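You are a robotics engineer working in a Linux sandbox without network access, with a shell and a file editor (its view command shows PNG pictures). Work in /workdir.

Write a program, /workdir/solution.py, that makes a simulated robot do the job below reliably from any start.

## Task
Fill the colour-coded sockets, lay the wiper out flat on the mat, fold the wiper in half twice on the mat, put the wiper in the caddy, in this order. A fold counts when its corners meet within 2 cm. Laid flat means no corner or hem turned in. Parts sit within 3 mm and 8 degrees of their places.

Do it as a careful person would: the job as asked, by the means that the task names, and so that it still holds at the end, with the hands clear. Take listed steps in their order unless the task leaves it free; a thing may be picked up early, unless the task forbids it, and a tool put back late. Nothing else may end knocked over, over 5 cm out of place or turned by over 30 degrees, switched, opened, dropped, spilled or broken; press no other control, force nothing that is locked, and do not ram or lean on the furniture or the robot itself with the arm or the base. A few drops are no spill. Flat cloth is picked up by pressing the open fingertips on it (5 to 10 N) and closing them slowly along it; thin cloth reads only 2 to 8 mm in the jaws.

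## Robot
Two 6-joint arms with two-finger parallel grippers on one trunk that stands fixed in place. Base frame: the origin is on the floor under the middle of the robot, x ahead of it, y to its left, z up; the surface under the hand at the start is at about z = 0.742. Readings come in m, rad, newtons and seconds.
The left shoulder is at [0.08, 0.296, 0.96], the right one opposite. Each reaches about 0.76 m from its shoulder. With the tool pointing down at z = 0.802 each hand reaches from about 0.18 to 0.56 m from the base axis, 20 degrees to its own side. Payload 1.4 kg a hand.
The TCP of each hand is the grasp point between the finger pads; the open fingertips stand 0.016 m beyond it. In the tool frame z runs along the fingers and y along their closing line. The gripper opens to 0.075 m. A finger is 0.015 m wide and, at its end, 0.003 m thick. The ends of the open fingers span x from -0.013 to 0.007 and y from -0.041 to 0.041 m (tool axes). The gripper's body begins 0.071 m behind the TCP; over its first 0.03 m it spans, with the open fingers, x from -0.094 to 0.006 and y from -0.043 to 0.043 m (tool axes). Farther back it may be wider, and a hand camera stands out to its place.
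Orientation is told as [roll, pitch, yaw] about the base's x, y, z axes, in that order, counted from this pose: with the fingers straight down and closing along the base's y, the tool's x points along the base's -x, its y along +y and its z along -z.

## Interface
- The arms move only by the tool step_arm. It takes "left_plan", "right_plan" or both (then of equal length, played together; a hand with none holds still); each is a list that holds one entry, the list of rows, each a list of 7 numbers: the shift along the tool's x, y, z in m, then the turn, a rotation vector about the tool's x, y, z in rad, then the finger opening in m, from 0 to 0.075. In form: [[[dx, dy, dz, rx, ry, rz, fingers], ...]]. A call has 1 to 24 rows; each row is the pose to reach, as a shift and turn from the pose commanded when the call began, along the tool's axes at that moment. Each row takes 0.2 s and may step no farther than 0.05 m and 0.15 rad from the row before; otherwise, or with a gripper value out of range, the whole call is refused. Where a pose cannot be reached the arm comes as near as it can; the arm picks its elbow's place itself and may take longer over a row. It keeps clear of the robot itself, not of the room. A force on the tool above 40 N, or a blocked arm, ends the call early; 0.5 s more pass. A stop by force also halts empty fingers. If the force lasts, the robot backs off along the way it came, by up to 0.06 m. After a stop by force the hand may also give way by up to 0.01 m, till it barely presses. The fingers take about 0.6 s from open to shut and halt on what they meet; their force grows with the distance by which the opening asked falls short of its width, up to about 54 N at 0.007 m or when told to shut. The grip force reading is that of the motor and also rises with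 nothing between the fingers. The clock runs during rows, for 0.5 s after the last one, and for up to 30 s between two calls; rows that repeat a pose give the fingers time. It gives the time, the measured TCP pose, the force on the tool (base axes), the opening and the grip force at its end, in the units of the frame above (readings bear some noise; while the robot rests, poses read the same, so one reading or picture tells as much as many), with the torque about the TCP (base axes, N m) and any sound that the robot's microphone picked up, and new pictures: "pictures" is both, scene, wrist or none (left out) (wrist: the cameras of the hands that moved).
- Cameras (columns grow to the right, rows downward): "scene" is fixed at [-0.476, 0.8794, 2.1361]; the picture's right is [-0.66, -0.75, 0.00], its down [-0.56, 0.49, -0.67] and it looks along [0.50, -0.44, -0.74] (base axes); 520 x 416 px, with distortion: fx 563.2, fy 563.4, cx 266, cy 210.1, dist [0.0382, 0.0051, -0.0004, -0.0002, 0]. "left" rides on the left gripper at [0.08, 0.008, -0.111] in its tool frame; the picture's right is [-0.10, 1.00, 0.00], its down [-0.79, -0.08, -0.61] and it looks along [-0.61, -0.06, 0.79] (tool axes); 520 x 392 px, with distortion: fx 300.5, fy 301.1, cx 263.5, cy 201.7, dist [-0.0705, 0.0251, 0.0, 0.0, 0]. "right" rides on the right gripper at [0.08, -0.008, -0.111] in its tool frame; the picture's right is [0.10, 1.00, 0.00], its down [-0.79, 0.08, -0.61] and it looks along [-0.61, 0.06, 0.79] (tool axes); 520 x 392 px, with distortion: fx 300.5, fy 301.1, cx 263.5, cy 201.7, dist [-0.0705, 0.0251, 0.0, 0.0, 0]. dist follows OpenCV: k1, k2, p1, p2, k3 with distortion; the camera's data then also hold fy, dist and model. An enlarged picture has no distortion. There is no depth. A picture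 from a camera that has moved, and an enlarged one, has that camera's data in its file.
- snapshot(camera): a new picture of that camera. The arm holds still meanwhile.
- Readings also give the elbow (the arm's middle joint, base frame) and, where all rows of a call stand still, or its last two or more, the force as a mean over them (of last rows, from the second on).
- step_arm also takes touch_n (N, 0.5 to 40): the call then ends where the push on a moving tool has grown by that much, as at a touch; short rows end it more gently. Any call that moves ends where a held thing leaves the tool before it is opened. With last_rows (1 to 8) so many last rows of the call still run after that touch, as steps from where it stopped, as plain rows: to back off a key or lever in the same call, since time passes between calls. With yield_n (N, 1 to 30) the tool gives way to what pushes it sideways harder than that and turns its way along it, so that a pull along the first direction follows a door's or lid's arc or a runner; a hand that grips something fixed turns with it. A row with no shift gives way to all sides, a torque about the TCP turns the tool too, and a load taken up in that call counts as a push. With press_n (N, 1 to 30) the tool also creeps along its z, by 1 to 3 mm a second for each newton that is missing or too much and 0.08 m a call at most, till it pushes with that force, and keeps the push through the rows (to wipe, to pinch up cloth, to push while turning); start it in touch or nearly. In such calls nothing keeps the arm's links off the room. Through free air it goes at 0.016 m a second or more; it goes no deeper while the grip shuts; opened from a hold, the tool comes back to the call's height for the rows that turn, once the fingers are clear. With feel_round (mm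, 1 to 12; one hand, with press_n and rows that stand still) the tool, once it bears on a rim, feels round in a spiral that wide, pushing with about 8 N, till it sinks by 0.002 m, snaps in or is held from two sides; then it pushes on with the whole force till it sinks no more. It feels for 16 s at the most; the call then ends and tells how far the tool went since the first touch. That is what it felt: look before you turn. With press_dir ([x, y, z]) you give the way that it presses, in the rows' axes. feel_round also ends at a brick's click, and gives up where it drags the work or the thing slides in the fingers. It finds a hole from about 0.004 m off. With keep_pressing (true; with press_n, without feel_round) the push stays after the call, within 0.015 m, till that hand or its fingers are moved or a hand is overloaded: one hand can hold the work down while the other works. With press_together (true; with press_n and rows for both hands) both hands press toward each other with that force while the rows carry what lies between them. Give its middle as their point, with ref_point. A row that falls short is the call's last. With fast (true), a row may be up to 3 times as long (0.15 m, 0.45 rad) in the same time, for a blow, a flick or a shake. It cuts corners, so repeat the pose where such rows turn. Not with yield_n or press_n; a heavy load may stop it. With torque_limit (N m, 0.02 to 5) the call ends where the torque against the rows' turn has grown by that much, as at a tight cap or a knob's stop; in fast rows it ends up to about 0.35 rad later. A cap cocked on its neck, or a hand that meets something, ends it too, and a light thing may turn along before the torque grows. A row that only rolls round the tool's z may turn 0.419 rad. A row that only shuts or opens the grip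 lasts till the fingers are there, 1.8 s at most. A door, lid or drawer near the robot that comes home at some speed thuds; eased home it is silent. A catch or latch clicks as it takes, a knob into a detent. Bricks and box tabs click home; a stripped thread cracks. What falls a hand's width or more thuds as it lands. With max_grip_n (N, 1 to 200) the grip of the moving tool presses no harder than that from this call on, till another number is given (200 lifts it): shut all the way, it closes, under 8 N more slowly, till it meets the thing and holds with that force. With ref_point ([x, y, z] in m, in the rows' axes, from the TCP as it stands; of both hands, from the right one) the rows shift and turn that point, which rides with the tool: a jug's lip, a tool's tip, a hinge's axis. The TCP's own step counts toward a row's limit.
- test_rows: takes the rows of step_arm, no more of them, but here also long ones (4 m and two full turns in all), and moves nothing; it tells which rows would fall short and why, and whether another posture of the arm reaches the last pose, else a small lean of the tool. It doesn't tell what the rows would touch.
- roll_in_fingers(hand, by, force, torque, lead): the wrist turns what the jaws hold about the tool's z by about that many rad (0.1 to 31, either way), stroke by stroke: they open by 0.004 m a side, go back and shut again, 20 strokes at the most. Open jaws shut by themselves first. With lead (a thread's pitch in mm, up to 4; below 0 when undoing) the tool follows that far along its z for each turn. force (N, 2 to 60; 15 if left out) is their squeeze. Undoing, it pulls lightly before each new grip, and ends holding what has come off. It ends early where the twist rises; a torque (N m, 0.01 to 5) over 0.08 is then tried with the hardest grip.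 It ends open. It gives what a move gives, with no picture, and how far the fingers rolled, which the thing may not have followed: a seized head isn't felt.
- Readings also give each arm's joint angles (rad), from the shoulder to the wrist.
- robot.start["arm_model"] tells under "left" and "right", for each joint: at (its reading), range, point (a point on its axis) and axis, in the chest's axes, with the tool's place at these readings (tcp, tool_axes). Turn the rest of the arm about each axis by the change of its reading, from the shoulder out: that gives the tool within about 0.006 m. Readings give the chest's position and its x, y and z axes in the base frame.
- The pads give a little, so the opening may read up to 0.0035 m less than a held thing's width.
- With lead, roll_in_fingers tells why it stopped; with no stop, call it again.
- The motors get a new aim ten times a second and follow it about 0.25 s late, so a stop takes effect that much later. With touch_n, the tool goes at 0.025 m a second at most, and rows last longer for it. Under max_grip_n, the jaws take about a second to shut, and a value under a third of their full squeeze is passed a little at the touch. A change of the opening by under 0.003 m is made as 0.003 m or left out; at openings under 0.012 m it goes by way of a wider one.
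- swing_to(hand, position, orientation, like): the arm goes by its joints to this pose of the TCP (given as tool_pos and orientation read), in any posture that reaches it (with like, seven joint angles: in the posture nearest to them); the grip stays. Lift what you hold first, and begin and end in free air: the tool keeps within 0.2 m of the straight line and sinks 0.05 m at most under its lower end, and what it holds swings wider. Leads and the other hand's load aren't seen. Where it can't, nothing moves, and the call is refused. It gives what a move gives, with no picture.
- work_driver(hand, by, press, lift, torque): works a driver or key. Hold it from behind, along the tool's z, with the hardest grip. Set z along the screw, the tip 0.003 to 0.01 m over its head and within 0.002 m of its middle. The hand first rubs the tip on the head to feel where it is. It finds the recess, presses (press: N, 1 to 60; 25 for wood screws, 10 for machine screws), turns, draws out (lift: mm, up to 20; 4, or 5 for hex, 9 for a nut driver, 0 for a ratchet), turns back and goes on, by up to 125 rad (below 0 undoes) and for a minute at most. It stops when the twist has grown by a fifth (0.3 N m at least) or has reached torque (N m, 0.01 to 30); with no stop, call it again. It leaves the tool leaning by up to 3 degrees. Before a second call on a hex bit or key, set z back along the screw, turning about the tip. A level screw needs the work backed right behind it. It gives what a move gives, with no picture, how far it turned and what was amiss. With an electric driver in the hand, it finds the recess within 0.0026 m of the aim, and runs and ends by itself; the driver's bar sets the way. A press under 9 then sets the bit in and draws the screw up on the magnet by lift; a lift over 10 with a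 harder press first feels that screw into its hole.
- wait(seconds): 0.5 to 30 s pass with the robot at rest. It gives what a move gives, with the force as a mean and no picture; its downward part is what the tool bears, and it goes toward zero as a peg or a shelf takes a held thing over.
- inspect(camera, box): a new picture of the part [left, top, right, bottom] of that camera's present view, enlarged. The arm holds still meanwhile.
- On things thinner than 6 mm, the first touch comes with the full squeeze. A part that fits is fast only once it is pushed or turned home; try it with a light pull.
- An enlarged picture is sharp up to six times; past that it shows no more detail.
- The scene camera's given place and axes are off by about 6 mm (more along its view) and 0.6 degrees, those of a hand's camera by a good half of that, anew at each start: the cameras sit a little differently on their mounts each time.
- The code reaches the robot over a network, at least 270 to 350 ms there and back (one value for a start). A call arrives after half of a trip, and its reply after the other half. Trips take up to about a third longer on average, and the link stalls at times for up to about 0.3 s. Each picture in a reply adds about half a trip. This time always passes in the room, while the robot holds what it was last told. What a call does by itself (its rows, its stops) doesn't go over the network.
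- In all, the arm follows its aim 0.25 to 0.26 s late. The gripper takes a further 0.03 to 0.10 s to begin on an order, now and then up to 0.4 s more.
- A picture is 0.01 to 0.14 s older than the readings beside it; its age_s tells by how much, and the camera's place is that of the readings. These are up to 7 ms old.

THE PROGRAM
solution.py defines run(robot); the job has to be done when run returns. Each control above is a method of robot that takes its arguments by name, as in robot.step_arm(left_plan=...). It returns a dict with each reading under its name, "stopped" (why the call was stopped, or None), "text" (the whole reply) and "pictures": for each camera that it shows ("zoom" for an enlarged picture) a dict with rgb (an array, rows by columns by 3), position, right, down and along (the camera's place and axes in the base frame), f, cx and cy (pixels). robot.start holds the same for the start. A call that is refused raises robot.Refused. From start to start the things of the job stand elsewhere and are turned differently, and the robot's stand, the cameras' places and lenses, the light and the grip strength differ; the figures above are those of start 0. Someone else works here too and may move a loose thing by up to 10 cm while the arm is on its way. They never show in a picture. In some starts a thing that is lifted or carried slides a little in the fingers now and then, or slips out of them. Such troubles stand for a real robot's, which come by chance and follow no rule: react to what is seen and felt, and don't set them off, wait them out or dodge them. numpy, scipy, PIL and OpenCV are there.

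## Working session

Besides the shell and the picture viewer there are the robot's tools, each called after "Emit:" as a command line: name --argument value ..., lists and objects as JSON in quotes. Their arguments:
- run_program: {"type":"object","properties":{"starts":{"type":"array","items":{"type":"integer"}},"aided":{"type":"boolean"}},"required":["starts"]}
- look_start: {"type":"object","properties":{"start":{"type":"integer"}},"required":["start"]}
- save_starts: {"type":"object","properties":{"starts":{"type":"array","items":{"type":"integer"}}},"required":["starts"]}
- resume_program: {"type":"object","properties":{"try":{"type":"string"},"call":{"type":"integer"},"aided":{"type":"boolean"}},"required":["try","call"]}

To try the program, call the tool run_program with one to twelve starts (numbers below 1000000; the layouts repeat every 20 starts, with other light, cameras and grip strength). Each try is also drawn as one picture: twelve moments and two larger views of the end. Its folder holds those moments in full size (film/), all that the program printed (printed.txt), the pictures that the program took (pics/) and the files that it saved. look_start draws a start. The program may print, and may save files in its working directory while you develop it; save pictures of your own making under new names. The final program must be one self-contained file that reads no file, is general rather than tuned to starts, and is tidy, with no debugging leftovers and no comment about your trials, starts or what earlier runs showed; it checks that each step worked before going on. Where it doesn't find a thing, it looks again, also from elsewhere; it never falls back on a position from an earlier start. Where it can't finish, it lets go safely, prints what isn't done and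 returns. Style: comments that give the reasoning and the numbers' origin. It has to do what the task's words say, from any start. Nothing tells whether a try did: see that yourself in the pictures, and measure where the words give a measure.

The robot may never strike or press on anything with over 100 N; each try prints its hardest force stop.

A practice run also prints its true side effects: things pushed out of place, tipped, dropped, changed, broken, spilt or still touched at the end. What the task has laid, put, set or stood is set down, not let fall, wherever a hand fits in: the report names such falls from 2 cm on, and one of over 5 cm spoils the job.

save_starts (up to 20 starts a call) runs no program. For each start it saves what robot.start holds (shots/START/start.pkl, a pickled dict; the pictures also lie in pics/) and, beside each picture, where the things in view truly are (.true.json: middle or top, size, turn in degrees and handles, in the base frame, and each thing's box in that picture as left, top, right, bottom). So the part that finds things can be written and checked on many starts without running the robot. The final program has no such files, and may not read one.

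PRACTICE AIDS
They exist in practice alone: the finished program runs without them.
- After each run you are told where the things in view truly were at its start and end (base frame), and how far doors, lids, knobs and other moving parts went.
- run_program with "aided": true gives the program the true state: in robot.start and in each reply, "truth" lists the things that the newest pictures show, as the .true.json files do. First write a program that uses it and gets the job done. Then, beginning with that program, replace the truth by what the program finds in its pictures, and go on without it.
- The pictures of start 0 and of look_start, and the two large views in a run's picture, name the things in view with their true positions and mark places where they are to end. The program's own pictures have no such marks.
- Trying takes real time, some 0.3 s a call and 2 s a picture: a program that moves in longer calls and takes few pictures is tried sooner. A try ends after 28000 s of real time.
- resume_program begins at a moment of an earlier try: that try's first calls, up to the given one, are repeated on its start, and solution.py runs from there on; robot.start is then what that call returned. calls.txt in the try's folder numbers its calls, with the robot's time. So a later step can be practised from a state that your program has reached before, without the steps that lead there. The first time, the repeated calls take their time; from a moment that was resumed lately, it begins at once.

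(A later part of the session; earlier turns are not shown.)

```bash
cd /workdir && cat src/20_arm.py
```

```text
# ---------------------------------------------------------------------------------------------
# The arms: joint model, calibration and motion
# ---------------------------------------------------------------------------------------------

JOINTS = [0, 1, 3, 4, 5, 6]     # of the seven angles read, the third belongs to no joint
DEG = np.pi / 180

# What is unknown of an arm, as (typical value, spread); both come from fitting this model to
# pictures of the mat's grid.  The wrist's zero points are by far the largest part.
ERRORS = np.array(
    [(0, s * DEG) for s in (0.7, 0.7, 0.7, 4, 2, 3)]                    # 0-5   joint zeros
    + [(0, s) for s in (0.02, 0.015, 0.004)]                            # 6-8   place of the arm's foot
    + [(0, 0.4 * DEG), (-0.9 * DEG, 0.3 * DEG)]                         # 9-10  lean of that foot
    + [(0, s) for s in (0.003, 0.003, 0.005)]                           # 11-13 camera on its mount
    + [(0, 0.3 * DEG)] * 3                                              # 14-16 turn of that camera
    + [(0.33 * DEG, 0.15 * DEG)] * 2                                    # 17-18 wrist sag per N m
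    + [(0.16 * DEG, 0.06 * DEG)])                                       # 19    half the gears' play
STIFFNESS = np.array([80, 80, 80, 12, 12, 12])   # N m per rad, from pressing on the mat
APEX = np.array([0.0065, 0.0, 0.0148])  # midway between the fingers' corners that the camera sees outermost
APEX_SPAN = 0.078                       # their distance: the opening and one finger's thickness


class Arm:
    """Turns what one arm reads into where its hand truly is, and back."""

    def __init__(self, start, name):
        self.name = name
        self.side = 1 if name == "left" else -1
        model = start["arm_model"][name]
        origin, axes = np.array(start["chest position"]), np.array(start["chest axes"]).T
        self.home = np.array(model["at"])[JOINTS]
        self.limits = np.array(model["range"])[JOINTS]
        self.pivots = origin + np.array(model["point"])[JOINTS] @ axes.T
        self.axes = unit(np.array(model["axis"])[JOINTS] @ axes.T)
        self.home_R = orthonormal(axes @ np.array(model["tool_axes"]).T)
        self.home_p = origin + axes @ model["tcp"] + self.home_R @ TIP
        self.foot = self.pivots[0, :2]

        self.errors = ERRORS[:, 0].copy()
        self.sightings = []         # (joint angles, their last directions, camera as read, camera as seen)
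        self.apex_rays = None       # directions of the open fingertips in the camera's frame
        self.fingers = None         # the pixels that the open gripper hides
        self.q = self.home
        self.way = np.zeros(6)
        self.read(start)
        self.command = self.read_p, self.read_R
        self.gap = OPEN
        camera = Camera(start["pictures"][name])
        self.lens = camera
        self.mount_p = self.read_R.T @ (camera.p - self.read_p)
        self.mount_R = self.read_R.T @ camera.R

    def read(self, reply):
        def value(key):
            return np.array(reply[f"{self.name}_{key}"], float)

        q = value("joint angles")[JOINTS]
        self.way = np.clip(self.way + (q - self.q) / 0.003, -1, 1)     # the play is crossed in about 0.006 rad
        self.q = q
        self.read_R = Rotation.from_euler("xyz", value("orientation")).as_matrix() @ DOWN
        self.read_p = value("tool_pos") + self.read_R @ TIP
        self.force = value("ft_force")
        self.width = float(value("finger_gap"))

    def chain(self, q):
        """Fingertip pose, joint axes and joint points at the angles q (which may be stacked)."""
        R, t = np.eye(3), np.zeros(3)
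        axes, pivots = [], []
        for j in range(6):
            axes.append(np.broadcast_to(R @ self.axes[j], q.shape[:-1] + (3,)))
            pivots.append(np.broadcast_to(R @ self.pivots[j] + t, q.shape[:-1] + (3,)))
            R = R @ turn((q[..., j, None] - self.home[j]) * self.axes[j])
            t = pivots[-1] - R @ self.pivots[j]
        return R @ self.home_p + t, R @ self.home_R, np.stack(axes, -2), np.stack(pivots, -2)

    def correct(self, p, R, q, way=0.0, errors=None):
        """The true fingertip pose for a pose read at the angles q."""
        e = self.errors if errors is None else errors
        p0, R0, axes, pivots = self.chain(q)
        # The hand's weight (about 0.7 kg, 0.1 m behind the tips, and two 0.4 kg motors) bends the
        # wrist and, where it outweighs friction, settles which side of its play a joint rests on.
        arm = 0.7 * ((p0 + R0 @ [-0.04, 0, -0.106])[..., None, :] - pivots)
        arm[..., 3, :] += 0.4 * (pivots[..., 4, :] + pivots[..., 5, :] - 2 * pivots[..., 3, :])
        arm[..., 4, :] += 0.4 * (pivots[..., 5, :] - pivots[..., 4, :])
        load = (np.cross(arm, -9.81 * UP) * axes).sum(-1) * [1, 0, 0, 1, 1, 1]
        play = e[19] * np.tanh((load - 0.05 * way) / 0.04) * [1, 0, 0, 1, 1, 1]
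        p1, R1, _, _ = self.chain(q + e[:6] + load * [0, 0, 0, e[17], e[18], 0] + play)
        lean = turn([e[9], e[10], 0])
        change = lean @ R1 @ np.swapaxes(R0, -1, -2)
        p1 = self.pivots[0] + (p1 - self.pivots[0]) @ lean.T + e[6:9]
        return p1 + (change @ (p - p0)[..., None])[..., 0], change @ R

    @property
    def pose(self):
        return self.correct(self.read_p, self.read_R, self.q, self.way)

    def mount(self, errors=None):
        """The camera's true place and axes in the fingertips' frame."""
        e = self.errors if errors is None else errors
        return self.mount_p + e[11:14], turn(e[14:17]) @ self.mount_R

    def camera_at(self, p, R, camera=None):
        """This hand's camera with the fingertips truly at the given pose."""
        mount_p, mount_R = self.mount()
        return (camera or self.lens).placed(p + R @ mount_p, R @ mount_R)

    def pose_of(self, camera):
        """The fingertip pose that goes with a true pose of this hand's camera."""
        mount_p, mount_R = self.mount()
        R = camera.R @ mount_R.T
        return camera.p - R @ mount_p, R

    def true_camera(self, picture):
        camera = Camera(picture)
        R = camera.R @ self.mount_R.T
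        p = camera.p - R @ self.mount_p
        true = self.camera_at(*self.correct(p, R, self.q, self.way), camera)
        true.reading = self.q, self.way, p, R
        return true

    def learn(self, seen):
        """Refits the errors with one more picture whose true pose is known."""
        self.sightings.append((*seen.reading, seen.p, seen.R))
        self.refit()

    def refit(self):
        q, way, p, R, seen_p, seen_R = map(np.array, zip(*self.sightings))

        def misfit(scaled, trust):
            e = ERRORS[:, 0] + scaled * ERRORS[:, 1]
            true_p, true_R = self.correct(p, R, q, way, e)
            mount_p, mount_R = self.mount(e)
            # A grid picture gives the camera's pose to about 0.5 mm and 0.1 degrees.
            each = np.hstack([(true_p + true_R @ mount_p - seen_p) / 0.0005,
                              rotvec(true_R @ mount_R @ np.swapaxes(seen_R, 1, 2)) / (0.1 * DEG)])
            rest = [scaled]
            if self.apex_rays is not None:
                rays = self.apex_rays @ mount_R.T
                rays = rays / rays[:, 2:]
                apex = mount_p + rays.mean(0) * APEX_SPAN / abs(rays[1, 1] - rays[0, 1])
                rest.append((apex - (APEX - TIP)) / [0.0005, 0.0004, 0.0008])
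            return np.concatenate([(each * trust[:, None]).ravel(), *rest])

        scaled, trust = (self.errors - ERRORS[:, 0]) / ERRORS[:, 1], np.ones(len(q))
        for _ in range(3):      # pictures that disagree with the others count for less each round
            scaled = least_squares(misfit, scaled, args=(trust,), max_nfev=4).x
            each = misfit(scaled, np.ones(len(q)))[:6 * len(q)].reshape(-1, 6)
            trust = 1 / np.sqrt(1 + (each ** 2).mean(1) / 4)
        self.errors = ERRORS[:, 0] + scaled * ERRORS[:, 1]

    def solve(self, p, R, q=None):
        """Joint angles, as read, that truly put the fingertips at the pose; None if out of reach."""
        q = self.q if q is None else q
        for _ in range(25):
            p0, R0, axes, pivots = self.chain(q)
            p1, R1 = self.correct(p0, R0, q)
            miss = np.r_[p - p1, 0.2 * rotvec(R @ R1.T)]        # 0.2 m: about the hand's length
            if np.linalg.norm(miss) < 1e-4:
                return q
            jacobian = np.vstack([np.cross(axes, p0 - pivots).T, 0.2 * axes.T])
            step = np.linalg.solve(jacobian.T @ jacobian + 1e-5 * np.eye(6), jacobian.T @ miss)
            moved = np.clip(q + step * min(1, 0.5 / np.abs(step).max()), *self.limits.T)
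            moved[2] = max(moved[2], 0.3)       # the elbow is straight at about 0.24 rad; stay above it
            if np.abs(moved - q).max() < 1e-5:
                break
            q = moved
        return None

    def strain(self, q, force):
        """By how much the soft joints must be commanded past q to press straight down with a force."""
        p, _, axes, pivots = self.chain(q)
        return -force * np.cross(axes, p - pivots)[:, 2] / STIFFNESS

    def ease(self, p, R):
        """How far (rad) the pose keeps every joint from its end and the elbow from straight."""
        q = self.solve(p, R, self.home)
        if q is None:
            return -1.0
        return min((q - self.limits[:, 0]).min(), (self.limits[:, 1] - q).min(), (q[2] - 0.45) / 2)

    def outward(self, point):
        """The direction in which the arm points when it reaches for a point."""
        return angle_of(np.asarray(point)[:2] - self.foot)


class Rig:
    """Both arms and the robot's calls, in true coordinates."""

    def __init__(self, robot):
        self.robot = robot
        self.left, self.right = self.arms = Arm(robot.start, "left"), Arm(robot.start, "right")
        self.scene = Camera(robot.start["pictures"]["scene"])
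        self.mat = None             # the mat's middle, once it is found

    def step(self, rows, **options):
        """One call of step_arm; `rows` maps each arm that moves to its rows."""
        plans = {f"{arm.name}_plan": [[[float(v) for v in row] for row in plan]] for arm, plan in rows.items()}
        reply = self.robot.step_arm(**plans, pictures="none", **options)
        for arm in self.arms:
            arm.read(reply)
        for arm, plan in rows.items():
            arm.gap = float(plan[-1][6])
        return reply

    def follow(self, paths, **options):
        """Runs each arm through its list of (place, axes, opening), all lists equally long.

        A fourth entry, if there is one, is a force (N) with which the tips are to press down there.
        Returns why the robot stopped early, or None.
        """
        aims = {}
        for arm, path in paths.items():
            q, aims[arm] = arm.q, []
            for p, R, gap, *press in path:
                q = arm.solve(p, R, q)
                if q is None:
                    raise Unfinished(f"the {arm.name} hand can't reach {np.round(p, 3)}")
                aims[arm].append((*arm.chain(q + arm.strain(q, sum(press)))[:2], gap))
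        for first in range(0, len(path), 24):
            rows = {}
            for arm, plan in aims.items():
                p0, R0 = arm.command
                rows[arm] = [[*(R0.T @ (p - R @ TIP - p0 + R0 @ TIP)), *rotvec(R0.T @ R), gap]
                             for p, R, gap in plan[first:first + 24]]
            reply = self.step(rows, **options)
            stopped = reply["stopped"] or ("a row fell short" if "short" in reply["text"] else None)
            for arm, plan in aims.items():
                arm.command = plan[first:first + 24][-1][:2]
                if stopped:     # the robot then takes the place reached as its command
                    arm.command = arm.read_p, arm.read_R
            if stopped:
                return stopped
        return None

    def line(self, goals, pace=0.04, hold=0):
        """Straight paths from the commanded poses to the goals, in rows of at most `pace` m."""
        starts, count = {}, 1
        for arm, (p, R, _) in goals.items():
            q = arm.solve(*arm.correct(*arm.command, arm.q))
            starts[arm] = p0, R0 = arm.correct(*arm.command, arm.q if q is None else q)
            count = max(count, dist(p, p0) / pace, np.linalg.norm(rotvec(R0.T @ R)) / min(0.12, 6 * pace))
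        shares = np.r_[np.linspace(0, 1, int(np.ceil(count)) + 1)[1:], np.ones(hold)]
        paths = {}
        for arm, (p, R, gap) in goals.items():
            p0, R0 = starts[arm]
            paths[arm] = [(p0 + s * (p - p0), R0 @ turn(s * rotvec(R0.T @ R)), arm.gap if gap is None else gap)
                          for s in shares]
        return paths

    def move(self, goals, pace=0.04, hold=0, **options):
        """Moves arms straight to their (place, axes, opening); an opening of None stays."""
        return self.follow(self.line(goals, pace, hold), **options)

    def fly(self, goals, pace=0.04, hold=0, **options):
        """A move that ends in free air, and must not be stopped."""
        stopped = self.move(goals, pace, hold, **options)
        if stopped:
            raise Unfinished(f"a move was cut short: {stopped}")
        for arm in goals:
            # Friction leaves a free hand within 4 mm of its command.  If it is farther off, it is
            # the command that has moved, as it does under a press.
            if dist(arm.command[0], arm.read_p) > 0.006:
                arm.command = arm.read_p, arm.read_R

    def grip(self, openings, rows=3, **options):
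        """Sets the fingers without moving the arms."""
        return self.step({arm: [[0] * 6 + [gap]] * rows for arm, gap in openings.items()}, **options)

    def look(self, arm, box=None):
        """A picture from a hand, enlarged to `box` if given, with the camera's true pose."""
        if box is None:
            return arm.true_camera(self.robot.snapshot(camera=arm.name)["pictures"][arm.name])
        return arm.true_camera(self.robot.inspect(camera=arm.name, box=[int(v) for v in box])["pictures"]["zoom"])
```

```bash
cd /workdir && cat src/30_mat.py dev.py mk.sh
```

```text
# ---------------------------------------------------------------------------------------------
# The mat: its printed grid is the ruler by which both arms are calibrated
# ---------------------------------------------------------------------------------------------

MAT_HALF = np.array([0.235, 0.21])      # 9 by 8 cells and a border of 1 cm
CELL = 0.05
GRID_PHASE = np.array([CELL / 2, 0.0])  # with 9 cells along x, the middle lies between two lines


def mat_colour(rgb, strict=1.15):
    red, green, blue = np.moveaxis(np.asarray(rgb, np.float32), -1, 0)
    return (green > strict * red + 3) & (blue > (0.5 + strict / 2) * red + 3) & (green > 0.8 * blue)


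def table_colour(rgb):
    red, green, blue = np.moveaxis(np.asarray(rgb, np.float32), -1, 0)
    return (red > 1.1 * blue) & (green > 1.03 * blue) & (green > 0.7 * red) & (red > 0.95 * green) & (red > 80)


def grid_line_pixels(rgb):
    """Sub-pixel points on the mat's thin bright lines, and the lines' directions there."""
    grey = smooth(rgb[..., :2].mean(-1), 1.2)
    gx, gy = cv2.Sobel(grey, -1, 1, 0) / 8, cv2.Sobel(grey, -1, 0, 1) / 8
    xx, yy, xy = (cv2.Sobel(grey, -1, *order) / 4 for order in ((2, 0), (0, 2), (1, 1)))
    bend = (xx + yy) / 2 - np.hypot((xx - yy) / 2, xy)          # strongly negative across a bright line
    normal = 0.5 * np.arctan2(2 * xy, xx - yy) + np.pi / 2
    nx, ny = np.cos(normal), np.sin(normal)
    crest = -(gx * nx + gy * ny) / np.minimum(bend, -1e-3)
    good = ~grown(~mat_colour(cv2.medianBlur(rgb, 11)), 1) & (bend < -1.2)
    good &= np.maximum(np.abs(crest * nx), np.abs(crest * ny)) < 0.55
    good[:3] = good[-3:] = good[:, :3] = good[:, -3:] = False
    v, u = np.nonzero(good)
    return np.stack([u + (crest * nx)[good], v + (crest * ny)[good]], 1), np.stack([-ny[good], nx[good]], 1)


def fit_grid(camera, middle):
    """The camera as the grid shows it, given the mat's middle; None if too little grid is seen.

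    The grid repeats, so the place returned is the fitting one nearest to the camera's given place.
    """
    pixels, tangents = grid_line_pixels(camera.rgb)
    if len(pixels) < 400:
        return None
    rays = unit(camera.ray(pixels))
    normals = unit(np.cross(rays, camera.ray(pixels + tangents)))
    fixed = (np.abs(normals[:, 0]) < np.abs(normals[:, 1])).astype(int)    # the coordinate a line holds fixed

    # The turn first: each straight piece spans a plane with the camera that must hold the x or y axis.
    usable = np.abs(normals[:, :2]).min(1) < 0.3
    cells = np.round(pixels).astype(int)
    planes, runs, weights, straight = [], [], [], np.zeros(len(pixels), bool)
    for axis in (0, 1):
        chosen = np.nonzero(usable & (fixed == axis))[0]
        mask = np.zeros(camera.rgb.shape[:2], np.uint8)
        mask[cells[chosen, 1], cells[chosen, 0]] = 1
        pieces = cv2.connectedComponents(mask)[1][cells[chosen, 1], cells[chosen, 0]]
        for piece in np.nonzero(np.bincount(pieces) >= 12)[0]:
            members = chosen[pieces == piece]
            _, spread, vt = np.linalg.svd(rays[members], full_matrices=False)
            if spread[2] / np.sqrt(len(members)) < 0.5 / camera.f:
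                planes.append(vt[2])
                runs.append(1 - axis)
                weights.append(min(len(members), 50) / 30)
                straight[members] = True
    if min(runs.count(0), runs.count(1)) < 6:
        return None
    planes, w = np.array(planes), np.zeros(3)
    for scale in (0.05, 0.01):
        w = least_squares(lambda w: (planes @ turn(w).T)[np.arange(len(runs)), runs] * weights, w,
                          loss="cauchy", f_scale=scale).x

    # Then the height at which the lines fall 5 cm apart, and their phase.
    keep = straight & ((rays @ turn(w).T)[:, 2] < -0.3)
    pixels, tangents, rays, fixed = pixels[keep], tangents[keep], rays[keep], fixed[keep]
    each = np.arange(len(rays))

    def slope(w, rays):
        d = rays @ turn(w).T
        return (d[:, :2] / -d[:, 2:])[each, fixed]

    s = slope(w, rays)
    heights = camera.p[2] - MAT_Z + np.arange(-0.025, 0.025, 0.001)
    waves = np.exp(2j * np.pi * heights[:, None] * s / CELL) / (1 + s * s)
    sums = np.stack([waves[:, fixed == axis].sum(1) for axis in (0, 1)], 1)
    best = np.abs(sums).sum(1).argmax()
    origin = middle + GRID_PHASE
    shift = wrap(origin - np.angle(sums[best]) / (2 * np.pi) * CELL - camera.p[:2], CELL)
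    step = np.r_[shift, MAT_Z + heights[best] - camera.p[2], w]

    # Last, all six together, on distances in pixels.
    per_pixel = heights[best] * np.abs(slope(w, camera.ray(pixels + across(tangents))) - s) + 1e-5

    def misfit(step):
        p = camera.p + step[:3]
        return wrap((p[:2] - origin)[fixed] + (p[2] - MAT_Z) * slope(step[3:], rays), CELL) / per_pixel

    for scale in (2.0, 0.5):
        step = least_squares(misfit, step, loss="cauchy", f_scale=scale, x_scale=0.01).x
    good = np.abs(misfit(step)) < 1
    p = camera.p + step[:3]
    lines = np.round(((p[:2] - origin)[fixed] + (p[2] - MAT_Z) * slope(step[3:], rays)) / CELL)
    counts = [np.unique(lines[good & (fixed == axis)], return_counts=True)[1] for axis in (0, 1)]
    if good.mean() < 0.85 or min((c > 25).sum() for c in counts) < 3:
        return None
    return camera.nudged(step)


def mat_evidence(cameras, middle):
    """By how many whole cells the mat's middle is off, judged from where mat and bare table are seen."""
    points = plane_grid(middle, MAT_HALF + 3 * CELL, 0.005)
    votes = np.zeros(points.shape[:2])
    for camera in cameras:
        rgb = cv2.medianBlur(camera.rgb, 5)
        votes += camera.sample(mat_colour(rgb, 1.3).astype(float) - table_colour(rgb), at(points, MAT_Z))
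    shifts = plane_grid((0, 0), 3 * CELL, CELL).reshape(-1, 2)
    scores = [votes[(np.abs(points - middle - shift) < MAT_HALF).all(-1)].sum() for shift in shifts]
    return shifts[np.argmax(scores)]


def find_fingertips(rig, arm):
    """Measures where the camera sees its own fingertips: they are what changes when the hand shuts."""
    spread = np.array([[0, -APEX_SPAN / 2, 0], [0, APEX_SPAN / 2, 0]])
    tips = arm.camera_at(np.zeros(3), np.eye(3)).pixel(APEX - TIP + spread)
    box = np.r_[tips.mean(0) - [108, 81], tips.mean(0) + [108, 81]]
    wide = rig.look(arm, box)
    rig.grip({arm: 0.02})
    narrow = rig.look(arm, box)
    rig.grip({arm: OPEN}, rows=1)
    change = np.linalg.norm(smooth(wide.rgb, 1) - smooth(narrow.rgb, 1), axis=-1)
    found = []
    for u, v in np.round(arm.camera_at(np.zeros(3), np.eye(3), wide).pixel(APEX - TIP + spread)).astype(int):
        # The mount is off by up to 6 mm, which is 30 enlarged pixels.
        left, top = max(u - 45, 0), max(v - 45, 0)
        window = change[top:v + 70, left:u + 45]
        level = max(12, 0.5 * min(np.percentile(window, 92), 90))
        pieces = ndimage.label(opened(window > level, 2))[0]
        rows, columns = np.nonzero((pieces > 0) & (pieces == np.bincount(pieces[-1], minlength=2)[1:].argmax() + 1))
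        if len(rows) < 200 or rows.min() < 5:
            return
        found.append([left + columns[rows < rows.min() + 5].mean(), top + rows.min() - 0.5])
    rays = wide.ray(found) @ wide.R
    # On a gripper the two tips lie on the closing line; anything else is a misreading.
    line = unit(rays @ arm.mount()[1].T)
    if abs(line[0, 0] / line[0, 2] - line[1, 0] / line[1, 2]) < 0.015:
        arm.apex_rays = rays


def park(rig, *arms):
    """Takes hands up and out to their own sides, where they hide nothing and are in nobody's way."""
    rig.fly({arm: (np.array([0.27, 0.42 * arm.side, 0.93]), tool(0), None) for arm in arms})


def calibrate(rig):
    """Finds the mat and, from pictures of its grid, the errors of both arms and their cameras."""
    park(rig, *rig.arms)
    scene = Camera(rig.robot.snapshot(camera="scene")["pictures"]["scene"])
    points = plane_grid((0.45, 0.0), (0.4, 0.6), 0.01)
    seen = opened(scene.sample(mat_colour(cv2.medianBlur(scene.rgb, 5), 1.3), at(points, MAT_Z)) > 0.5, 2)
    # If the scene camera can't see it, the first views are aimed at the table ahead.
    middle = np.percentile(points[seen], [3, 97], axis=0).mean(0) if seen.sum() > 200 else np.array([0.45, 0.0])

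    # Ahead, to the arm's side, height, yaw toward the other side, tilt and roll: views that turn
    # each wrist joint both ways.  The later ones stand in for views that show too little grid.
    views = [(-0.17, 0.04, 0.94, 0.3, 0.0, 0.0), (-0.03, 0.10, 0.88, 0.7, 0.45, 0.0),
             (-0.08, 0.06, 0.87, 1.45, 0.15, 0.15), (-0.16, -0.02, 0.87, 1.0, -0.1, -0.2),
             (-0.17, 0.12, 0.86, -0.2, 0.15, 0.15), (-0.11, 0.08, 0.87, 0.6, 0.0, 0.0),
             (-0.14, 0.0, 0.92, 0.8, 0.1, 0.0), (-0.2, 0.1, 0.9, 0.3, 0.2, -0.1), (-0.1, 0.14, 0.9, 1.1, 0.2, 0.0)]
    for arm in (rig.right, rig.left):
        cameras = []
        for ahead, aside, z, yaw, tilt, roll in views:
            p = at(middle + [ahead, aside * arm.side], z)
            R = tool(-yaw * arm.side, tilt, roll * arm.side)
            for _ in range(8):          # a view that is out of reach is taken from nearer by
                if arm.ease(p, R) < 0.05:
                    p[:2] -= 0.015 * heading(arm.outward(p))
            p[0] = max(p[0], 0.27)      # keeps the camera off the robot's own deck
            if arm.ease(p, R) < 0.02:
                continue
            rig.fly({arm: (p, R, OPEN)}, hold=1)
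            camera = rig.look(arm)
            seen = fit_grid(camera, middle)
            if seen is None:
                continue
            if not cameras:
                # The first view settles which cell is which.  For the first arm it also places the
                # mat, and with that the frame in which everything else is measured.
                if rig.mat is None:
                    middle = middle - (seen.p - camera.p)[:2]
                    seen = seen.placed(at(camera.p, seen.p[2]), seen.R)
                    middle = rig.mat = middle + mat_evidence([seen], middle)
                else:
                    seen = seen.placed(seen.p - at(mat_evidence([seen], middle), 0), seen.R)
            cameras.append(seen)
            arm.learn(seen)
            if len(cameras) >= 6:
                find_fingertips(rig, arm)
                if arm.apex_rays is not None:
                    break
        if len(cameras) < 4 or np.any(np.abs(mat_evidence(cameras, middle)) > CELL / 2):
            raise Unfinished(f"the {arm.name} camera can't make out the mat's grid")
        arm.refit()
        park(rig, arm)


# ======================= DEV =======================
import pickle, time as _time, traceback, glob, os
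np.set_printoptions(linewidth=200, suppress=True, precision=4)
class Tap:
    def __init__(s, robot): s._r=robot; s.start=robot.start; s.Refused=robot.Refused; s.log=[('start',{},robot.start)]; s.truth={}; s._t(robot.start); s.base=0
    def _t(s,o):
        for t in o.get('truth',[]) or []: s.truth[t['name']+('_top' if 'top' in t else '')]=t
    def __getattr__(s,n):
        def f(**k):
            o=getattr(s._r,n)(**k); s.log.append((n,k,o)); s._t(o); return o
        return f
def _key(o): return np.r_[o['time_s']*0.01,o['left_joint angles'],o['right_joint angles']]
def checkpoint(rig,tag):
    r=rig.robot; o=r.wait(seconds=0.5); rig.robot=None
    n=r.base+len(r.log)-1
    blob=pickle.dumps((rig,r.start,r.truth,n,tag)); rig.robot=r
    f='/workdir/tmp/states/%d_%d'%(_time.time()*1000,os.getpid())
    open(f+'.pkl','wb').write(blob); np.save(f+'.npy',_key(o)); print('CP',tag,n,'t',round(o['time_s']))
def _rebind():
    import sys,types
    m=sys.modules.get(Rig.__module__)
    if m is None or getattr(m,'Rig',None) is not Rig:
        m=types.ModuleType(Rig.__module__); m.__dict__.update(globals()); sys.modules[Rig.__module__]=m
def begin(tap):
    _rebind()
    if tap.start['time_s']<0.01:
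        rig=Rig(tap); rig.tag='start'; return rig
    k=_key(tap.start); fs=sorted(glob.glob('/workdir/tmp/states/*.npy'))[::-1]
    d=[np.abs(np.load(f)-k).max() for f in fs]; f=fs[int(np.argmin(d))]
    rig,start,truth,n,tag=pickle.load(open(f[:-4]+'.pkl','rb')); now=tap.start
    tap.start=start; tap.truth={**truth,**tap.truth}; tap.base=n; rig.robot=tap; rig.tag=tag
    for a in rig.arms: a.read(now)
    if min(d)>0.002: print('STATE MISMATCH',min(d))
    return rig
def variant():
    n=int(open('/workdir/tmp/variant').read()); open('/workdir/tmp/variant','w').write(str(n+1)); print('variant',n); return n
def offset(rig): return rig.mat-np.array(rig.robot.truth['mat_top']['top'][:2])
def peek(rig,c=None,half=0.3):
    c=at(rig.mat+[-0.05,0],0.75) if c is None else c; p=rig.scene; u,v=p.pixel(c); w=p.f*half/((c-p.p)@p.R[:,2])
    rig.robot.inspect(camera='scene',box=[int(max(u-w,0)),int(max(v-0.8*w,0)),int(min(u+w,520)),int(min(v+0.8*w,416))])
    t=rig.robot.truth.get('wiper')
    if t: return np.array(t['own_corners'])[:,:2]+offset(rig)
def tell(rig,tag,c=None,half=0.3):
    W=peek(rig,c,half); t=rig.robot.truth['wiper']; z=np.array(t['own_corners'])[:,2]-MAT_Z
    print(tag,np.round(np.c_[W,z]*1000).astype(int).tolist(),'top',round((t['top_z']-MAT_Z)*1000),t['lies_open'],'sides',np.round(dist(W,np.roll(W,1,0))*1000).astype(int),'gaps',[round(a.width*1000,1) for a in rig.arms])
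    return W
def run(robot):
    tap=Tap(robot)
    try: experiment(tap)
    except Exception: traceback.print_exc(limit=-3)
    finally: pickle.dump(tap.log,open('log.pkl','wb'))
#!/bin/bash
# mk.sh exp.py... -> solution.py with the dev harness ; lib.py for offline use
cat src/[1-8]*.py > lib.py
cat lib.py dev.py "$@" > solution.py
python3 -m py_compile solution.py
```

```bash
cd /workdir && cat ecloth.py e2.py e5.py e6.py e8.py; cat show.py two.py; ls runs | tail -5; cat shots/0/*/*scene*.true.json 2>/dev/null | head -c 200; ls shots/0 shots/0/pics
```

```text
def ground(R,z=MAT_Z):
    return z+0.001+0.007*abs(R[2,0])
def reach(arm,xy,yaw,z=MAT_Z,least=0.0):
    for t in np.arange(least,0.66,0.05):
        if arm.ease(at(xy,z),tool(yaw,t))>0.03 and arm.ease(at(xy,z+0.05),tool(yaw,t))>0.02: return tool(yaw,t)
    raise Unfinished(f'no reach {arm.name} {xy} {yaw}')
def pinch(rig,goals,g0=0.03,force=7,n=8,z=MAT_Z):
    rig.fly({a:(at(xy,0.79),R,g0) for a,(xy,R) in goals.items()})
    rig.fly({a:(at(xy,ground(R,z)+0.008),R,g0) for a,(xy,R) in goals.items()},pace=0.015)
    P={}
    for a,(xy,R) in goals.items():
        p=at(xy+0.7*(xy-a.pose[0][:2]),ground(R,z))
        P[a]=[(p,R,g0,force*s) for s in (0,0.3,0.6,1,1)]+[(p,R,g,force) for g in np.linspace(g0,0,n+1)[1:]]+[(p,R,0,force)]*4+[(p,R,0,force*s) for s in (0.5,0)]
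    print('pinch',rig.follow(P),[(np.round((a.pose[0]-at(xy,MAT_Z))*1000,1),a.width) for a,(xy,R) in goals.items()])
def snaps(rig):
    for a in rig.arms: rig.look(a)
def slerp(R0,R1,s): return R0@turn(s*rotvec(R0.T@R1))
def pinch2(rig,goals,g0=0.03,force=7,n=8,z=MAT_Z):
    """goals: arm -> (xy of the middle at the start, R, shift while closing)"""
    rig.fly({a:(at(xy,0.79),R,g0) for a,(xy,R,d) in goals.items()})
    rig.fly({a:(at(xy,ground(R,z)+0.01),R,g0) for a,(xy,R,d) in goals.items()},pace=0.015)
    P={}
    for a,(xy,R,d) in goals.items():
        p=at(xy+0.7*(xy-a.pose[0][:2]),ground(R,z)); d=at(d,0)
        P[a]=[(p,R,g0,force*s) for s in (0,0.3,0.6,1,1)]+[(p+s*d,R,g0*(1-s),force) for s in np.linspace(0,1,n+1)[1:]]+[(p+d,R,0,force)]*4+[(p+d,R,0,force*s) for s in (0.5,0)]
    print('pinch',rig.follow(P),[(np.round((a.pose[0]-at(xy+d,MAT_Z))*1000).tolist(),a.width) for a,(xy,R,d) in goals.items()])
def pinch3(rig,goals,g0=0.04,force=7,n=10,z=MAT_Z):
    rig.fly({a:(at(xy,0.79),R,g0) for a,(xy,R) in goals.items()})
    rig.fly({a:(at(xy,ground(R,z)+0.01),R,g0) for a,(xy,R) in goals.items()},pace=0.015)
    P={}
    for a,(xy,R) in goals.items():
        p=at(xy+0.7*(xy-a.pose[0][:2]),ground(R,z))
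        P[a]=[(p,R,g0,force*s) for s in (0,0.3,0.6,1,1)]+[(p,R,g0*(1-s),force) for s in np.linspace(0,1,n+1)[1:]]+[(p,R,0,force)]*3+[(p,R,0,force*s) for s in (0.5,0)]
    print('pinch',rig.follow(P),[(np.round((a.pose[0]-at(xy,MAT_Z))*1000).tolist(),a.width) for a,(xy,R) in goals.items()])
def arc(p0,p1,R0,R1,peak,zend,n=20):
    L=dist(p0,p1)/2; P=[]
    for s in np.linspace(0,1,n+1)[1:]:
        k=(1-np.cos(np.pi*s))/2
        h=L*peak*(0.5*np.sin(np.pi*s)+0.5*(1-abs(2*k-1)))
        P.append((at(p0+k*(p1-p0),MAT_Z+0.005+zend*s+h),slerp(R0,R1,k),0))
    return P
def view(rig,a,xy,z=0.93,yaw=0.5):
    rig.fly({a:(at(xy,z),tool(yaw),OPEN)}); c=rig.look(a); park(rig,a); return c
def laypath(p0,d,L,R,zend=0.006,extra=0.03,n=16):
    """from hanging at p0 (xy) along d"""
    P=[]
    for s in np.linspace(0,1,n+1)[1:]:
        P.append((at(p0+d*s*(L+extra),MAT_Z+zend+(L+0.012-zend)*(1-s)),R,0))
    return P
def slide(rig,arm,a,yaw0,b,yaw1,F=3,gap=OPEN,tilt=None):
    R0=reach(arm,a,yaw0) if tilt is None else tool(yaw0,tilt); R1=reach(arm,b,yaw1) if tilt is None else tool(yaw1,tilt)
    rig.fly({arm:(at(a,0.79),R0,gap)}); rig.fly({arm:(at(a,ground(R0)+0.01),R0,gap)},pace=0.015)
    P=[(at(a,ground(R0)),R0,gap,F*s) for s in (0,0.5,1,1)]
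    n=int(max(dist(a,b)/0.015,abs(yaw1-yaw0)/0.08))+1
    for s in np.linspace(0,1,n+1)[1:]:
        R=slerp(R0,R1,s); P.append((at(a+s*(b-a),ground(R)),R,gap,F))
    P+=[P[-1]]*2
    print('slide',rig.follow({arm:P}),np.round((arm.pose[0]-at(b,MAT_Z))*1000),arm.force)
    rig.fly({arm:(at(b,0.79),R1,gap)},pace=0.015)
def outline(rig):
    peek(rig); t=rig.robot.truth['wiper']; C=np.array(t['corners'])[:,:2]+offset(rig); c=C.mean(0)
    return np.array([C[np.argmax((C-c)@d)] for d in ((-1,1),(-1,-1),(1,-1),(1,1))])
def pinch4(rig,goals,g0=0.04,force=7,n=10,z=MAT_Z):
    rig.fly({a:(at(xy,0.79),R,g0) for a,(xy,R) in goals.items()})
    rig.fly({a:(at(xy,ground(R,z)+0.01),R,g0) for a,(xy,R) in goals.items()},pace=0.015)
    P={}
    for a,(xy,R) in goals.items():
        p=at(xy+0.7*(xy-a.pose[0][:2]),ground(R,z))
        P[a]=[(p,R,g0,force*s) for s in (0,0.3,0.6,1,1)]+[(p,R,g0*(1-s),force) for s in np.linspace(0,1,n+1)[1:]]+[(p,R,0,force)]*3+[(p,R,0,force*s) for s in (0.5,0)]
    rig.follow({a:p[:5] for a,p in P.items()}); print('press',[(np.round((a.pose[0]-at(xy,MAT_Z))*1000).tolist(),a.force.tolist()) for a,(xy,R) in goals.items()])
    print('pinch',rig.follow({a:p[5:] for a,p in P.items()}),[(np.round((a.pose[0]-at(xy,MAT_Z))*1000).tolist(),a.width) for a,(xy,R) in goals.items()])
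def experiment(tap):
    rig=begin(tap); r=rig.right
    if rig.tag=='start':
        calibrate(rig); peek(rig); checkpoint(rig,'cal')
    W=tell(rig,'before',at(rig.mat+[0,-0.3],0.75))
    u=unit(W[3]-W[0]); a=(W[0]+W[3])/2-0.025*across(u); yaw=angle_of(u)+np.pi/2
    b=rig.mat+[-0.235+0.02+0.169,0]; b[1]=min(rig.mat[1]+0.21-0.02,0.14)-0.025
    R0=reach(r,a,yaw); R1=reach(r,b,np.pi/2); F=3
    rig.fly({r:(at(a,0.79),R0,OPEN)}); rig.fly({r:(at(a,ground(R0)+0.006),R0,OPEN)},pace=0.015)
    P=[(at(a,ground(R0)),R0,OPEN,F*s) for s in (0,0.5,1,1)]
    n=int(dist(a,b)/0.015)
    for s in np.linspace(0,1,n+1)[1:]:
        R=slerp(R0,R1,s); P.append((at(a+s*(b-a),ground(R)),R,OPEN,F))
    P+=[P[-1]]*2
    print(rig.follow({r:P}),np.round((r.pose[0]-at(b,MAT_Z))*1000),r.force)
    rig.look(r)
    rig.fly({r:(at(b,0.79),R1,OPEN)},pace=0.015)
    rig.fly({r:(at(rig.mat+[-0.15,0],0.95),tool(0.5),OPEN)}); rig.look(r)
    park(rig,r); tell(rig,'laid'); print('goal',b)
    checkpoint(rig,'laid')
def experiment(tap):
    rig=begin(tap); r,l=rig.right,rig.left
    v=variant()
    W=peek(rig); g0=0.04
    G={}
    if v==0:
        for a,far,near in ((l,W[3],W[0]),(r,W[2],W[1])):
            xy=(far+near)/2+np.array([0,-a.side])*0.025; G[a]=(xy,tool(-np.pi/2*a.side,0.35))
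    else:
        G[r]=(W.mean(0),tool(np.pi/2,0.1))
    pinch3(rig,G,g0); tell(rig,'pinched')
    L=0.169-g0/2
    rig.fly({a:(at(xy,MAT_Z+L+0.012),R,0) for a,(xy,R) in G.items()},pace=0.012)
    rig.fly({a:(at(xy+[0.08,0],MAT_Z+L+0.012),R,0) for a,(xy,R) in G.items()},pace=0.012,hold=3); tell(rig,'up')
    P={a:laypath(xy+[0.08,0],np.array([-1,0]),L,R) for a,(xy,R) in G.items()}
    print(rig.follow(P)); tell(rig,'down'); snaps(rig)
    rig.grip({a:0.04 for a in G},rows=4); snaps(rig)
    rig.fly({a:(p[-1][0]+[0,0,0.06],p[-1][1],None) for a,p in P.items()},pace=0.015)
    park(rig,l,r); tell(rig,'folded')
    view(rig,r,rig.mat+[-0.1,0])
    checkpoint(rig,'fold1')
def experiment(tap):
    rig=begin(tap); r,l=rig.right,rig.left
    v=variant()
    g0,F,tilt,i0,i1=0.072,11,0.5,0.02,0.025
    roll,zend,drag=[(0,0.010,0.05),(0.6,0.010,0.05)][v]
    C=outline(rig); a,b=(C[0]+C[3])/2,(C[1]+C[2])/2; n=unit(a-b); u=-across(n)
    G={l:(a-n*i0,tool(angle_of(-n),tilt)),r:(b+n*i1,tool(angle_of(n),tilt))}; d=-u; pre=-0.09*d
    pinch4(rig,G,g0,F,14); D=outline(rig)
    print('   in NL NR FR FL',np.round((D-C)@u*[1,1,-1,-1]*1000),'side',np.round((D-C)@n*1000))
    L=0.145-g0/2
    rig.fly({a:(at(xy,MAT_Z+L+0.02),R,0) for a,(xy,R) in G.items()},pace=0.012)
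    rig.fly({a:(at(xy+pre,MAT_Z+L+0.02),R,0) for a,(xy,R) in G.items()},pace=0.012,hold=3); tell(rig,'up')
    ax=np.cross(UP,at(d,0)); P={}
    for a,(xy,R) in G.items():
        P[a]=[(at(xy+pre+d*s*(L+0.01),MAT_Z+zend+(L+0.02-zend)*(1-s)),turn(ax*roll*s)@R,0) for s in np.linspace(0,1,15)[1:]]
        p,R1,_=P[a][-1]; P[a]+=[(p+at(d,0)*drag*s,R1,0) for s in np.linspace(0,1,7)[1:]]
    print(rig.follow(P)); tell(rig,'down'); snaps(rig)
    Q={}
    for a in G:
        p,R1,_=P[a][-1]; y=R1[:,1]*np.sign(R1[:2,1]@d)
        Q[a]=[(p+y*g/2,R1,g) for g in np.linspace(0.01,0.05,5)]
        p=Q[a][-1][0]; Q[a]+=[(p+at(d*0.03*s,0.03*s),R1,0.05) for s in np.linspace(0,1,5)[1:]]+[(p+at(d*0.03,0.06),R1,0.05)]
    rig.follow({a:q[:5] for a,q in Q.items()}); snaps(rig); rig.follow({a:q[5:] for a,q in Q.items()})
    park(rig,l,r); tell(rig,'folded')
    view(rig,r,rig.mat+[-0.1,0],0.88)
    checkpoint(rig,'fold2')
def corners(rig):
    peek(rig); W=np.array(rig.robot.truth['wiper']['own_corners']); return W[[3,0,1,2]]*1000
def poly(G,pre,d,pts,step=0.012):
    """pts: (along, height, roll)"""
    pts=np.array(pts,float); ax=np.cross(UP,at(d,0)); rows=[]
    for a,b in zip(pts,pts[1:]):
        n=int(max(dist(a[:2],b[:2])/step,abs(a[2]-b[2])/0.1))+1; rows+=list(np.linspace(a,b,n+1)[1:])
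    return {a:[(at(xy+pre+d*s,MAT_Z+h),turn(ax*ro)@R,0) for s,h,ro in rows] for a,(xy,R) in G.items()}
def experiment(tap):
    rig=begin(tap); r,l=rig.right,rig.left
    v=variant()
    g0,F,tilt,i0,i1=0.072,13,0.5,0.02,0.025
    C=outline(rig); a,b=(C[0]+C[3])/2,(C[1]+C[2])/2; n=unit(a-b); u=-across(n)
    G={l:(a-n*i0,tool(angle_of(-n),tilt)),r:(b+n*i1,tool(angle_of(n),tilt))}; d=-u; pre=-0.10*d
    pinch4(rig,G,g0,F,14)
    H=0.13; T=0.112; z=0.01
    rig.fly({a:(at(xy,MAT_Z+H),R,0) for a,(xy,R) in G.items()},pace=0.012)
    V={'base':[(0,H,0),(H-z,z,0),(0.15,z,0)],
       'preroll':[(0,H,0),(0,H,.7),(H-z,z,.7),(0.15,z,.7)],
       'preroll steep':[(0,H,0),(0,H,.7),(0.02,T-0.02,.7),(0.06,0.05,.7),(0.09,z,.7)],
       'sweep':[(0,H,0),(0.03,T-0.012,0),(0.09,T-0.02,0),(0.18,z,0)],
       'pump':[(0,H,0),(0.10,0.02,0),(0.11,0.06,0),(0.15,z,0),(0.16,0.04,0),(0.18,z,0)],
       'steep':[(0,H,0),(0.03,T-0.02,0),(0.06,0.05,0),(0.09,z,0)],
       'press':[(0,H,0),(H-z,z,0),(0.14,0.0,0),(0.18,-0.002,0)],
       'negroll':[(0,H,0),(0,H,-.3),(H-z,z,-.3),(0.15,z,.5)]}
    for name,pts in V.items():
        rig.fly({a:(at(xy+pre,MAT_Z+H),R,0) for a,(xy,R) in G.items()},pace=0.025,hold=2); Hh=corners(rig)
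        try: s=rig.follow(poly(G,pre,d,pts))
        except Unfinished as e: print(name,e); continue
        W=corners(rig)
        print(name,'len',(Hh[3,2]-Hh[:,2]).round(),'splay',(Hh[:,0]-Hh[3,0]).round(),'x',(W[:,0]-W[3,0]).round(),'y',(W[:,1]-W[3,1]).round(),s or '')
        rig.look(l)
import sys,glob,cv2,os
from montage import montage
run=sorted(glob.glob('runs/*'))[-1] if sys.argv[1]=='last' else glob.glob('runs/'+sys.argv[1]+'*')[0]
pat=sys.argv[2]; cols=int(sys.argv[3]); sc=float(sys.argv[4])
fs=sorted(f for p in pat.split(',') for f in glob.glob(f'{run}/pics/{p}.png'))
if len(sys.argv)>5: fs=eval('fs['+sys.argv[5]+']')
print(run,len(fs))
cv2.imwrite('tmp/a.png',montage([cv2.imread(f) for f in fs],cols,sc,[os.path.basename(f) for f in fs]))
import sys,glob,cv2
from montage import montage
n,pat,cols,sc=int(sys.argv[1]),sys.argv[2],int(sys.argv[3]),float(sys.argv[4]); fs=[]
for r in sorted(glob.glob('runs/*'))[-n:]:
    f=sorted(x for p in pat.split(',') for x in glob.glob(f'{r}/pics/{p}.png'))
    fs+=eval('f['+sys.argv[5]+']') if len(sys.argv)>5 else f
cv2.imwrite('tmp/a.png',montage([cv2.imread(f) for f in fs],cols,sc,[f.split('/')[1]+' '+f.split('/')[-1][:-4] for f in fs]))
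027_start0
028_start0
029_start0
030_start0
031_start0
{"time_s": 0.0, "things": [{"name": "oil dropper", "centre": [0.234, 0.334, 0.782], "size": [0.027, 0.027, 0.084], "yaw": 131.0, "tilt": 0, "foot_top_z": [0.74, 0.824], "box": [242, 281, 252, 301]}, {shots/0:
pics
start.pkl

shots/0/pics:
000_left.json
000_left.png
000_left.true.json
000_right.json
000_right.png
000_right.true.json
000_scene.json
000_scene.png
000_scene.true.json
```

View /workdir/start0/pics/000_scene.png

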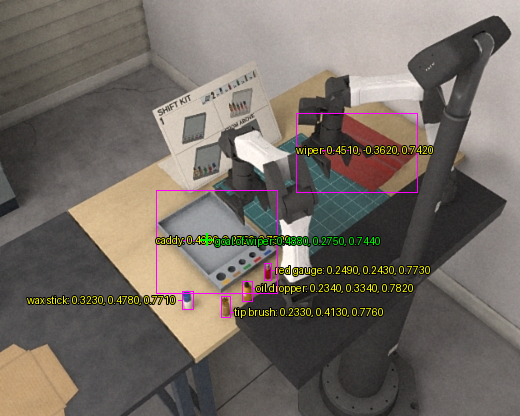

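```bash
cd /workdir && python3 -c "
import json,glob
for n in ('scene','left'):
    d=json.load(open(f'shots/0/pics/000_{n}.true.json'))
    for t in d['things']: print(t)
    print({k:v for k,v in d.items() if k!='things'})
"; cat runs/010_start0/printed.txt | head -20; ls runs/010_start0
```

```text
{'name': 'oil dropper', 'centre': [0.234, 0.334, 0.782], 'size': [0.027, 0.027, 0.084], 'yaw': 131.0, 'tilt': 0, 'foot_top_z': [0.74, 0.824], 'box': [242, 281, 252, 301]}
{'name': 'tip brush', 'centre': [0.233, 0.413, 0.776], 'size': [0.022, 0.022, 0.072], 'yaw': 118.0, 'tilt': 0, 'foot_top_z': [0.74, 0.812], 'box': [221, 296, 230, 317]}
{'name': 'green gauge', 'centre': [0.215, 0.179, 0.773], 'size': [0.02, 0.02, 0.065], 'yaw': -56.0, 'tilt': 0, 'foot_top_z': [0.74, 0.805]}
{'name': 'red gauge', 'centre': [0.249, 0.243, 0.773], 'size': [0.02, 0.02, 0.065], 'yaw': -59.0, 'tilt': 0, 'foot_top_z': [0.74, 0.805], 'box': [264, 263, 271, 280]}
{'name': 'wax stick', 'centre': [0.323, 0.478, 0.771], 'size': [0.023, 0.023, 0.061], 'yaw': -139.0, 'tilt': 0, 'foot_top_z': [0.74, 0.801], 'box': [182, 291, 193, 309]}
{'name': 'wiper', 'centre': [0.451, -0.362, 0.742], 'corners': [[0.298, -0.513, 0.742], [0.635, -0.481, 0.741], [0.603, -0.205, 0.743], [0.273, -0.248, 0.744]], 'top_z': 0.75, 'own_corners': [[0.273, -0.248, 0.744], [0.298, -0.513, 0.742], [0.635, -0.481, 0.741], [0.603, -0.205, 0.743]], 'lies_open': 0.99, 'box': [296, 113, 417, 192]}
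{'name': 'mat', 'top': [0.42, -0.07, 0.742], 'size': [0.42, 0.47], 'yaw': -90.0}
{'name': 'caddy', 'top': [0.488, 0.275, 0.744], 'size': [0.2, 0.258], 'yaw': -90.0}
{'name': 'caddy', 'centre': [0.46, 0.275, 0.752], 'size': [0.216, 0.33, 0.024], 'yaw': -90.0, 'tilt': 0, 'foot_top_z': [0.74, 0.764], 'box': [156, 190, 277, 293]}
{'time_s': 0.0}
{'name': 'oil dropper', 'centre': [0.234, 0.334, 0.782], 'size': [0.027, 0.027, 0.084], 'yaw': 131.0, 'tilt': 0, 'foot_top_z': [0.74, 0.824]}
{'name': 'tip brush', 'centre': [0.233, 0.413, 0.776], 'size': [0.022, 0.022, 0.072], 'yaw': 118.0, 'tilt': 0, 'foot_top_z': [0.74, 0.812]}
{'name': 'green gauge', 'centre': [0.215, 0.179, 0.773], 'size': [0.02, 0.02, 0.065], 'yaw': -56.0, 'tilt': 0, 'foot_top_z': [0.74, 0.805]}
{'name': 'red gauge', 'centre': [0.249, 0.243, 0.773], 'size': [0.02, 0.02, 0.065], 'yaw': -59.0, 'tilt': 0, 'foot_top_z': [0.74, 0.805], 'box': [252, -5, 276, 6]}
{'name': 'wax stick', 'centre': [0.323, 0.478, 0.771], 'size': [0.023, 0.023, 0.061], 'yaw': -139.0, 'tilt': 0, 'foot_top_z': [0.74, 0.801], 'box': [486, 36, 532, 76]}
{'name': 'wiper', 'centre': [0.451, -0.362, 0.742], 'corners': [[0.298, -0.513, 0.742], [0.635, -0.481, 0.741], [0.603, -0.205, 0.743], [0.273, -0.248, 0.744]], 'top_z': 0.75, 'own_corners': [[0.273, -0.248, 0.744], [0.298, -0.513, 0.742], [0.635, -0.481, 0.741], [0.603, -0.205, 0.743]], 'lies_open': 0.99, 'box': [-6, 240, 33, 281]}
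{'name': 'mat', 'top': [0.42, -0.07, 0.742], 'size': [0.42, 0.47], 'yaw': -90.0}
{'name': 'caddy', 'top': [0.488, 0.275, 0.744], 'size': [0.2, 0.258], 'yaw': -90.0}
{'name': 'caddy', 'centre': [0.46, 0.275, 0.752], 'size': [0.216, 0.33, 0.024], 'yaw': -90.0, 'tilt': 0, 'foot_top_z': [0.74, 0.764], 'box': [189, 26, 423, 276]}
{'time_s': 0.0}
CP cal 50 t 70
before [[279, -254, 2], [304, -519, 0], [641, -487, -1], [609, -211, 1]] top 8 0.99 sides [333 266 339 278] gaps [74.9, 74.9]
None [  2. -11.   3.] [-0.6 -2.1  2.5]
laid [[215, 97, 2], [217, -179, 2], [550, -176, 1], [550, 102, 1]] top 3 1.0 sides [335 276 333 278] gaps [74.9, 74.9]
goal [0.3797 0.0888]
CP laid 62 t 94
calls.txt
film
film.png
log.pkl
pics
printed.txt
solution.py
```

```bash
cd /workdir && python3 -c "
import json,glob,numpy as np
for s in range(20):
    T={}
    for n in ('scene','left','right'):
        d=json.load(open(f'shots/{s}/pics/000_{n}.true.json'))
        for t in d['things']: T.setdefault(t['name']+('_top' if 'top' in t else ''),t)
    c=T['caddy']
    print(s,'mat',T.get('mat_top',{}).get('top'),'caddy',c['centre'][:2],c['yaw'],' '.join('%s(%.3f,%.3f)'%(k.split()[0],*T[k]['centre'][:2]) for k in ('wax stick','red gauge','green gauge','tip brush','oil dropper') if k in T))
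"
```

```text
0 mat [0.42, -0.07, 0.742] caddy [0.46, 0.275] -90.0 wax(0.323,0.478) red(0.249,0.243) green(0.215,0.179) tip(0.233,0.413) oil(0.234,0.334)
1 mat [0.52, -0.12, 0.742] caddy [0.56, 0.225] -90.0 wax(0.365,0.359) red(0.338,0.142) green(0.323,0.188) tip(0.326,0.240) oil(0.465,0.400)
2 mat [0.52, -0.02, 0.742] caddy [0.56, 0.325] -90.0 wax(0.318,0.498) red(0.439,0.475) green(0.486,0.575) tip(0.323,0.360) oil(0.315,0.266)
3 mat [0.52, -0.12, 0.742] caddy [0.56, 0.225] -90.0 wax(0.375,0.376) red(0.306,0.184) green(0.309,0.132) tip(0.348,0.194) oil(0.399,0.446)
4 mat [0.52, -0.12, 0.742] caddy [0.56, 0.225] -90.0 wax(0.316,0.418) red(0.314,0.163) green(0.350,0.300) tip(0.422,0.380) oil(0.351,0.219)
5 mat [0.52, -0.12, 0.742] caddy [0.56, 0.225] -90.0 wax(0.338,0.131) red(0.427,0.397) green(0.360,0.222) tip(0.363,0.277) oil(0.352,0.379)
6 mat [0.42, -0.12, 0.742] caddy [0.46, 0.225] -90.0 wax(0.314,0.366) red(0.207,0.246) green(0.215,0.439) tip(0.238,0.301) oil(0.244,0.164)
7 mat [0.47, -0.12, 0.742] caddy [0.51, 0.225] -90.0 wax(0.287,0.109) red(0.308,0.251) green(0.310,0.366) tip(0.286,0.163) oil(0.282,0.323)
8 mat [0.52, -0.12, 0.742] caddy [0.56, 0.225] -90.0 wax(0.345,0.293) red(0.324,0.371) green(0.431,0.418) tip(0.327,0.147) oil(0.349,0.432)
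9 mat [0.47, -0.12, 0.742] caddy [0.51, 0.225] -90.0 wax(0.342,0.405) red(0.284,0.132) green(0.277,0.276) tip(0.276,0.184) oil(0.262,0.407)
10 mat [0.52, -0.12, 0.742] caddy [0.56, 0.225] -90.0 wax(0.323,0.389) red(0.318,0.193) green(0.365,0.346) tip(0.376,0.430) oil(0.346,0.283)
11 mat [0.47, -0.07, 0.742] caddy [0.51, 0.275] -90.0 wax(0.456,0.438) red(0.377,0.485) green(0.285,0.353) tip(0.296,0.290) oil(0.296,0.458)
12 mat [0.47, -0.07, 0.742] caddy [0.51, 0.275] -90.0 wax(0.295,0.314) red(0.246,0.380) green(0.318,0.448) tip(0.310,0.383) oil(0.370,0.428)
13 mat [0.42, -0.12, 0.742] caddy [0.46, 0.225] -90.0 wax(0.236,0.429) red(0.194,0.119) green(0.259,0.267) tip(0.267,0.164) oil(0.348,0.388)
14 mat [0.47, -0.02, 0.742] caddy [0.51, 0.325] -90.0 wax(0.292,0.285) red(0.275,0.235) green(0.265,0.554) tip(0.304,0.335) oil(0.457,0.541)
15 mat [0.47, -0.07, 0.742] caddy [0.51, 0.275] -90.0 wax(0.262,0.303) red(0.305,0.190) green(0.310,0.304) tip(0.332,0.428) oil(0.399,0.428)
16 mat [0.52, -0.07, 0.742] caddy [0.56, 0.275] -90.0 wax(0.395,0.424) red(0.325,0.490) green(0.349,0.287) tip(0.338,0.209) oil(0.355,0.349)
17 mat [0.47, -0.07, 0.742] caddy [0.51, 0.275] -90.0 wax(0.253,0.414) red(0.490,0.452) green(0.292,0.372) tip(0.414,0.497) oil(0.290,0.194)Traceback (most recent call last):
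  File "<string>", line 8, in <module>
    c=T['caddy']
      ~^^^^^^^^^
KeyError: 'caddy'
```

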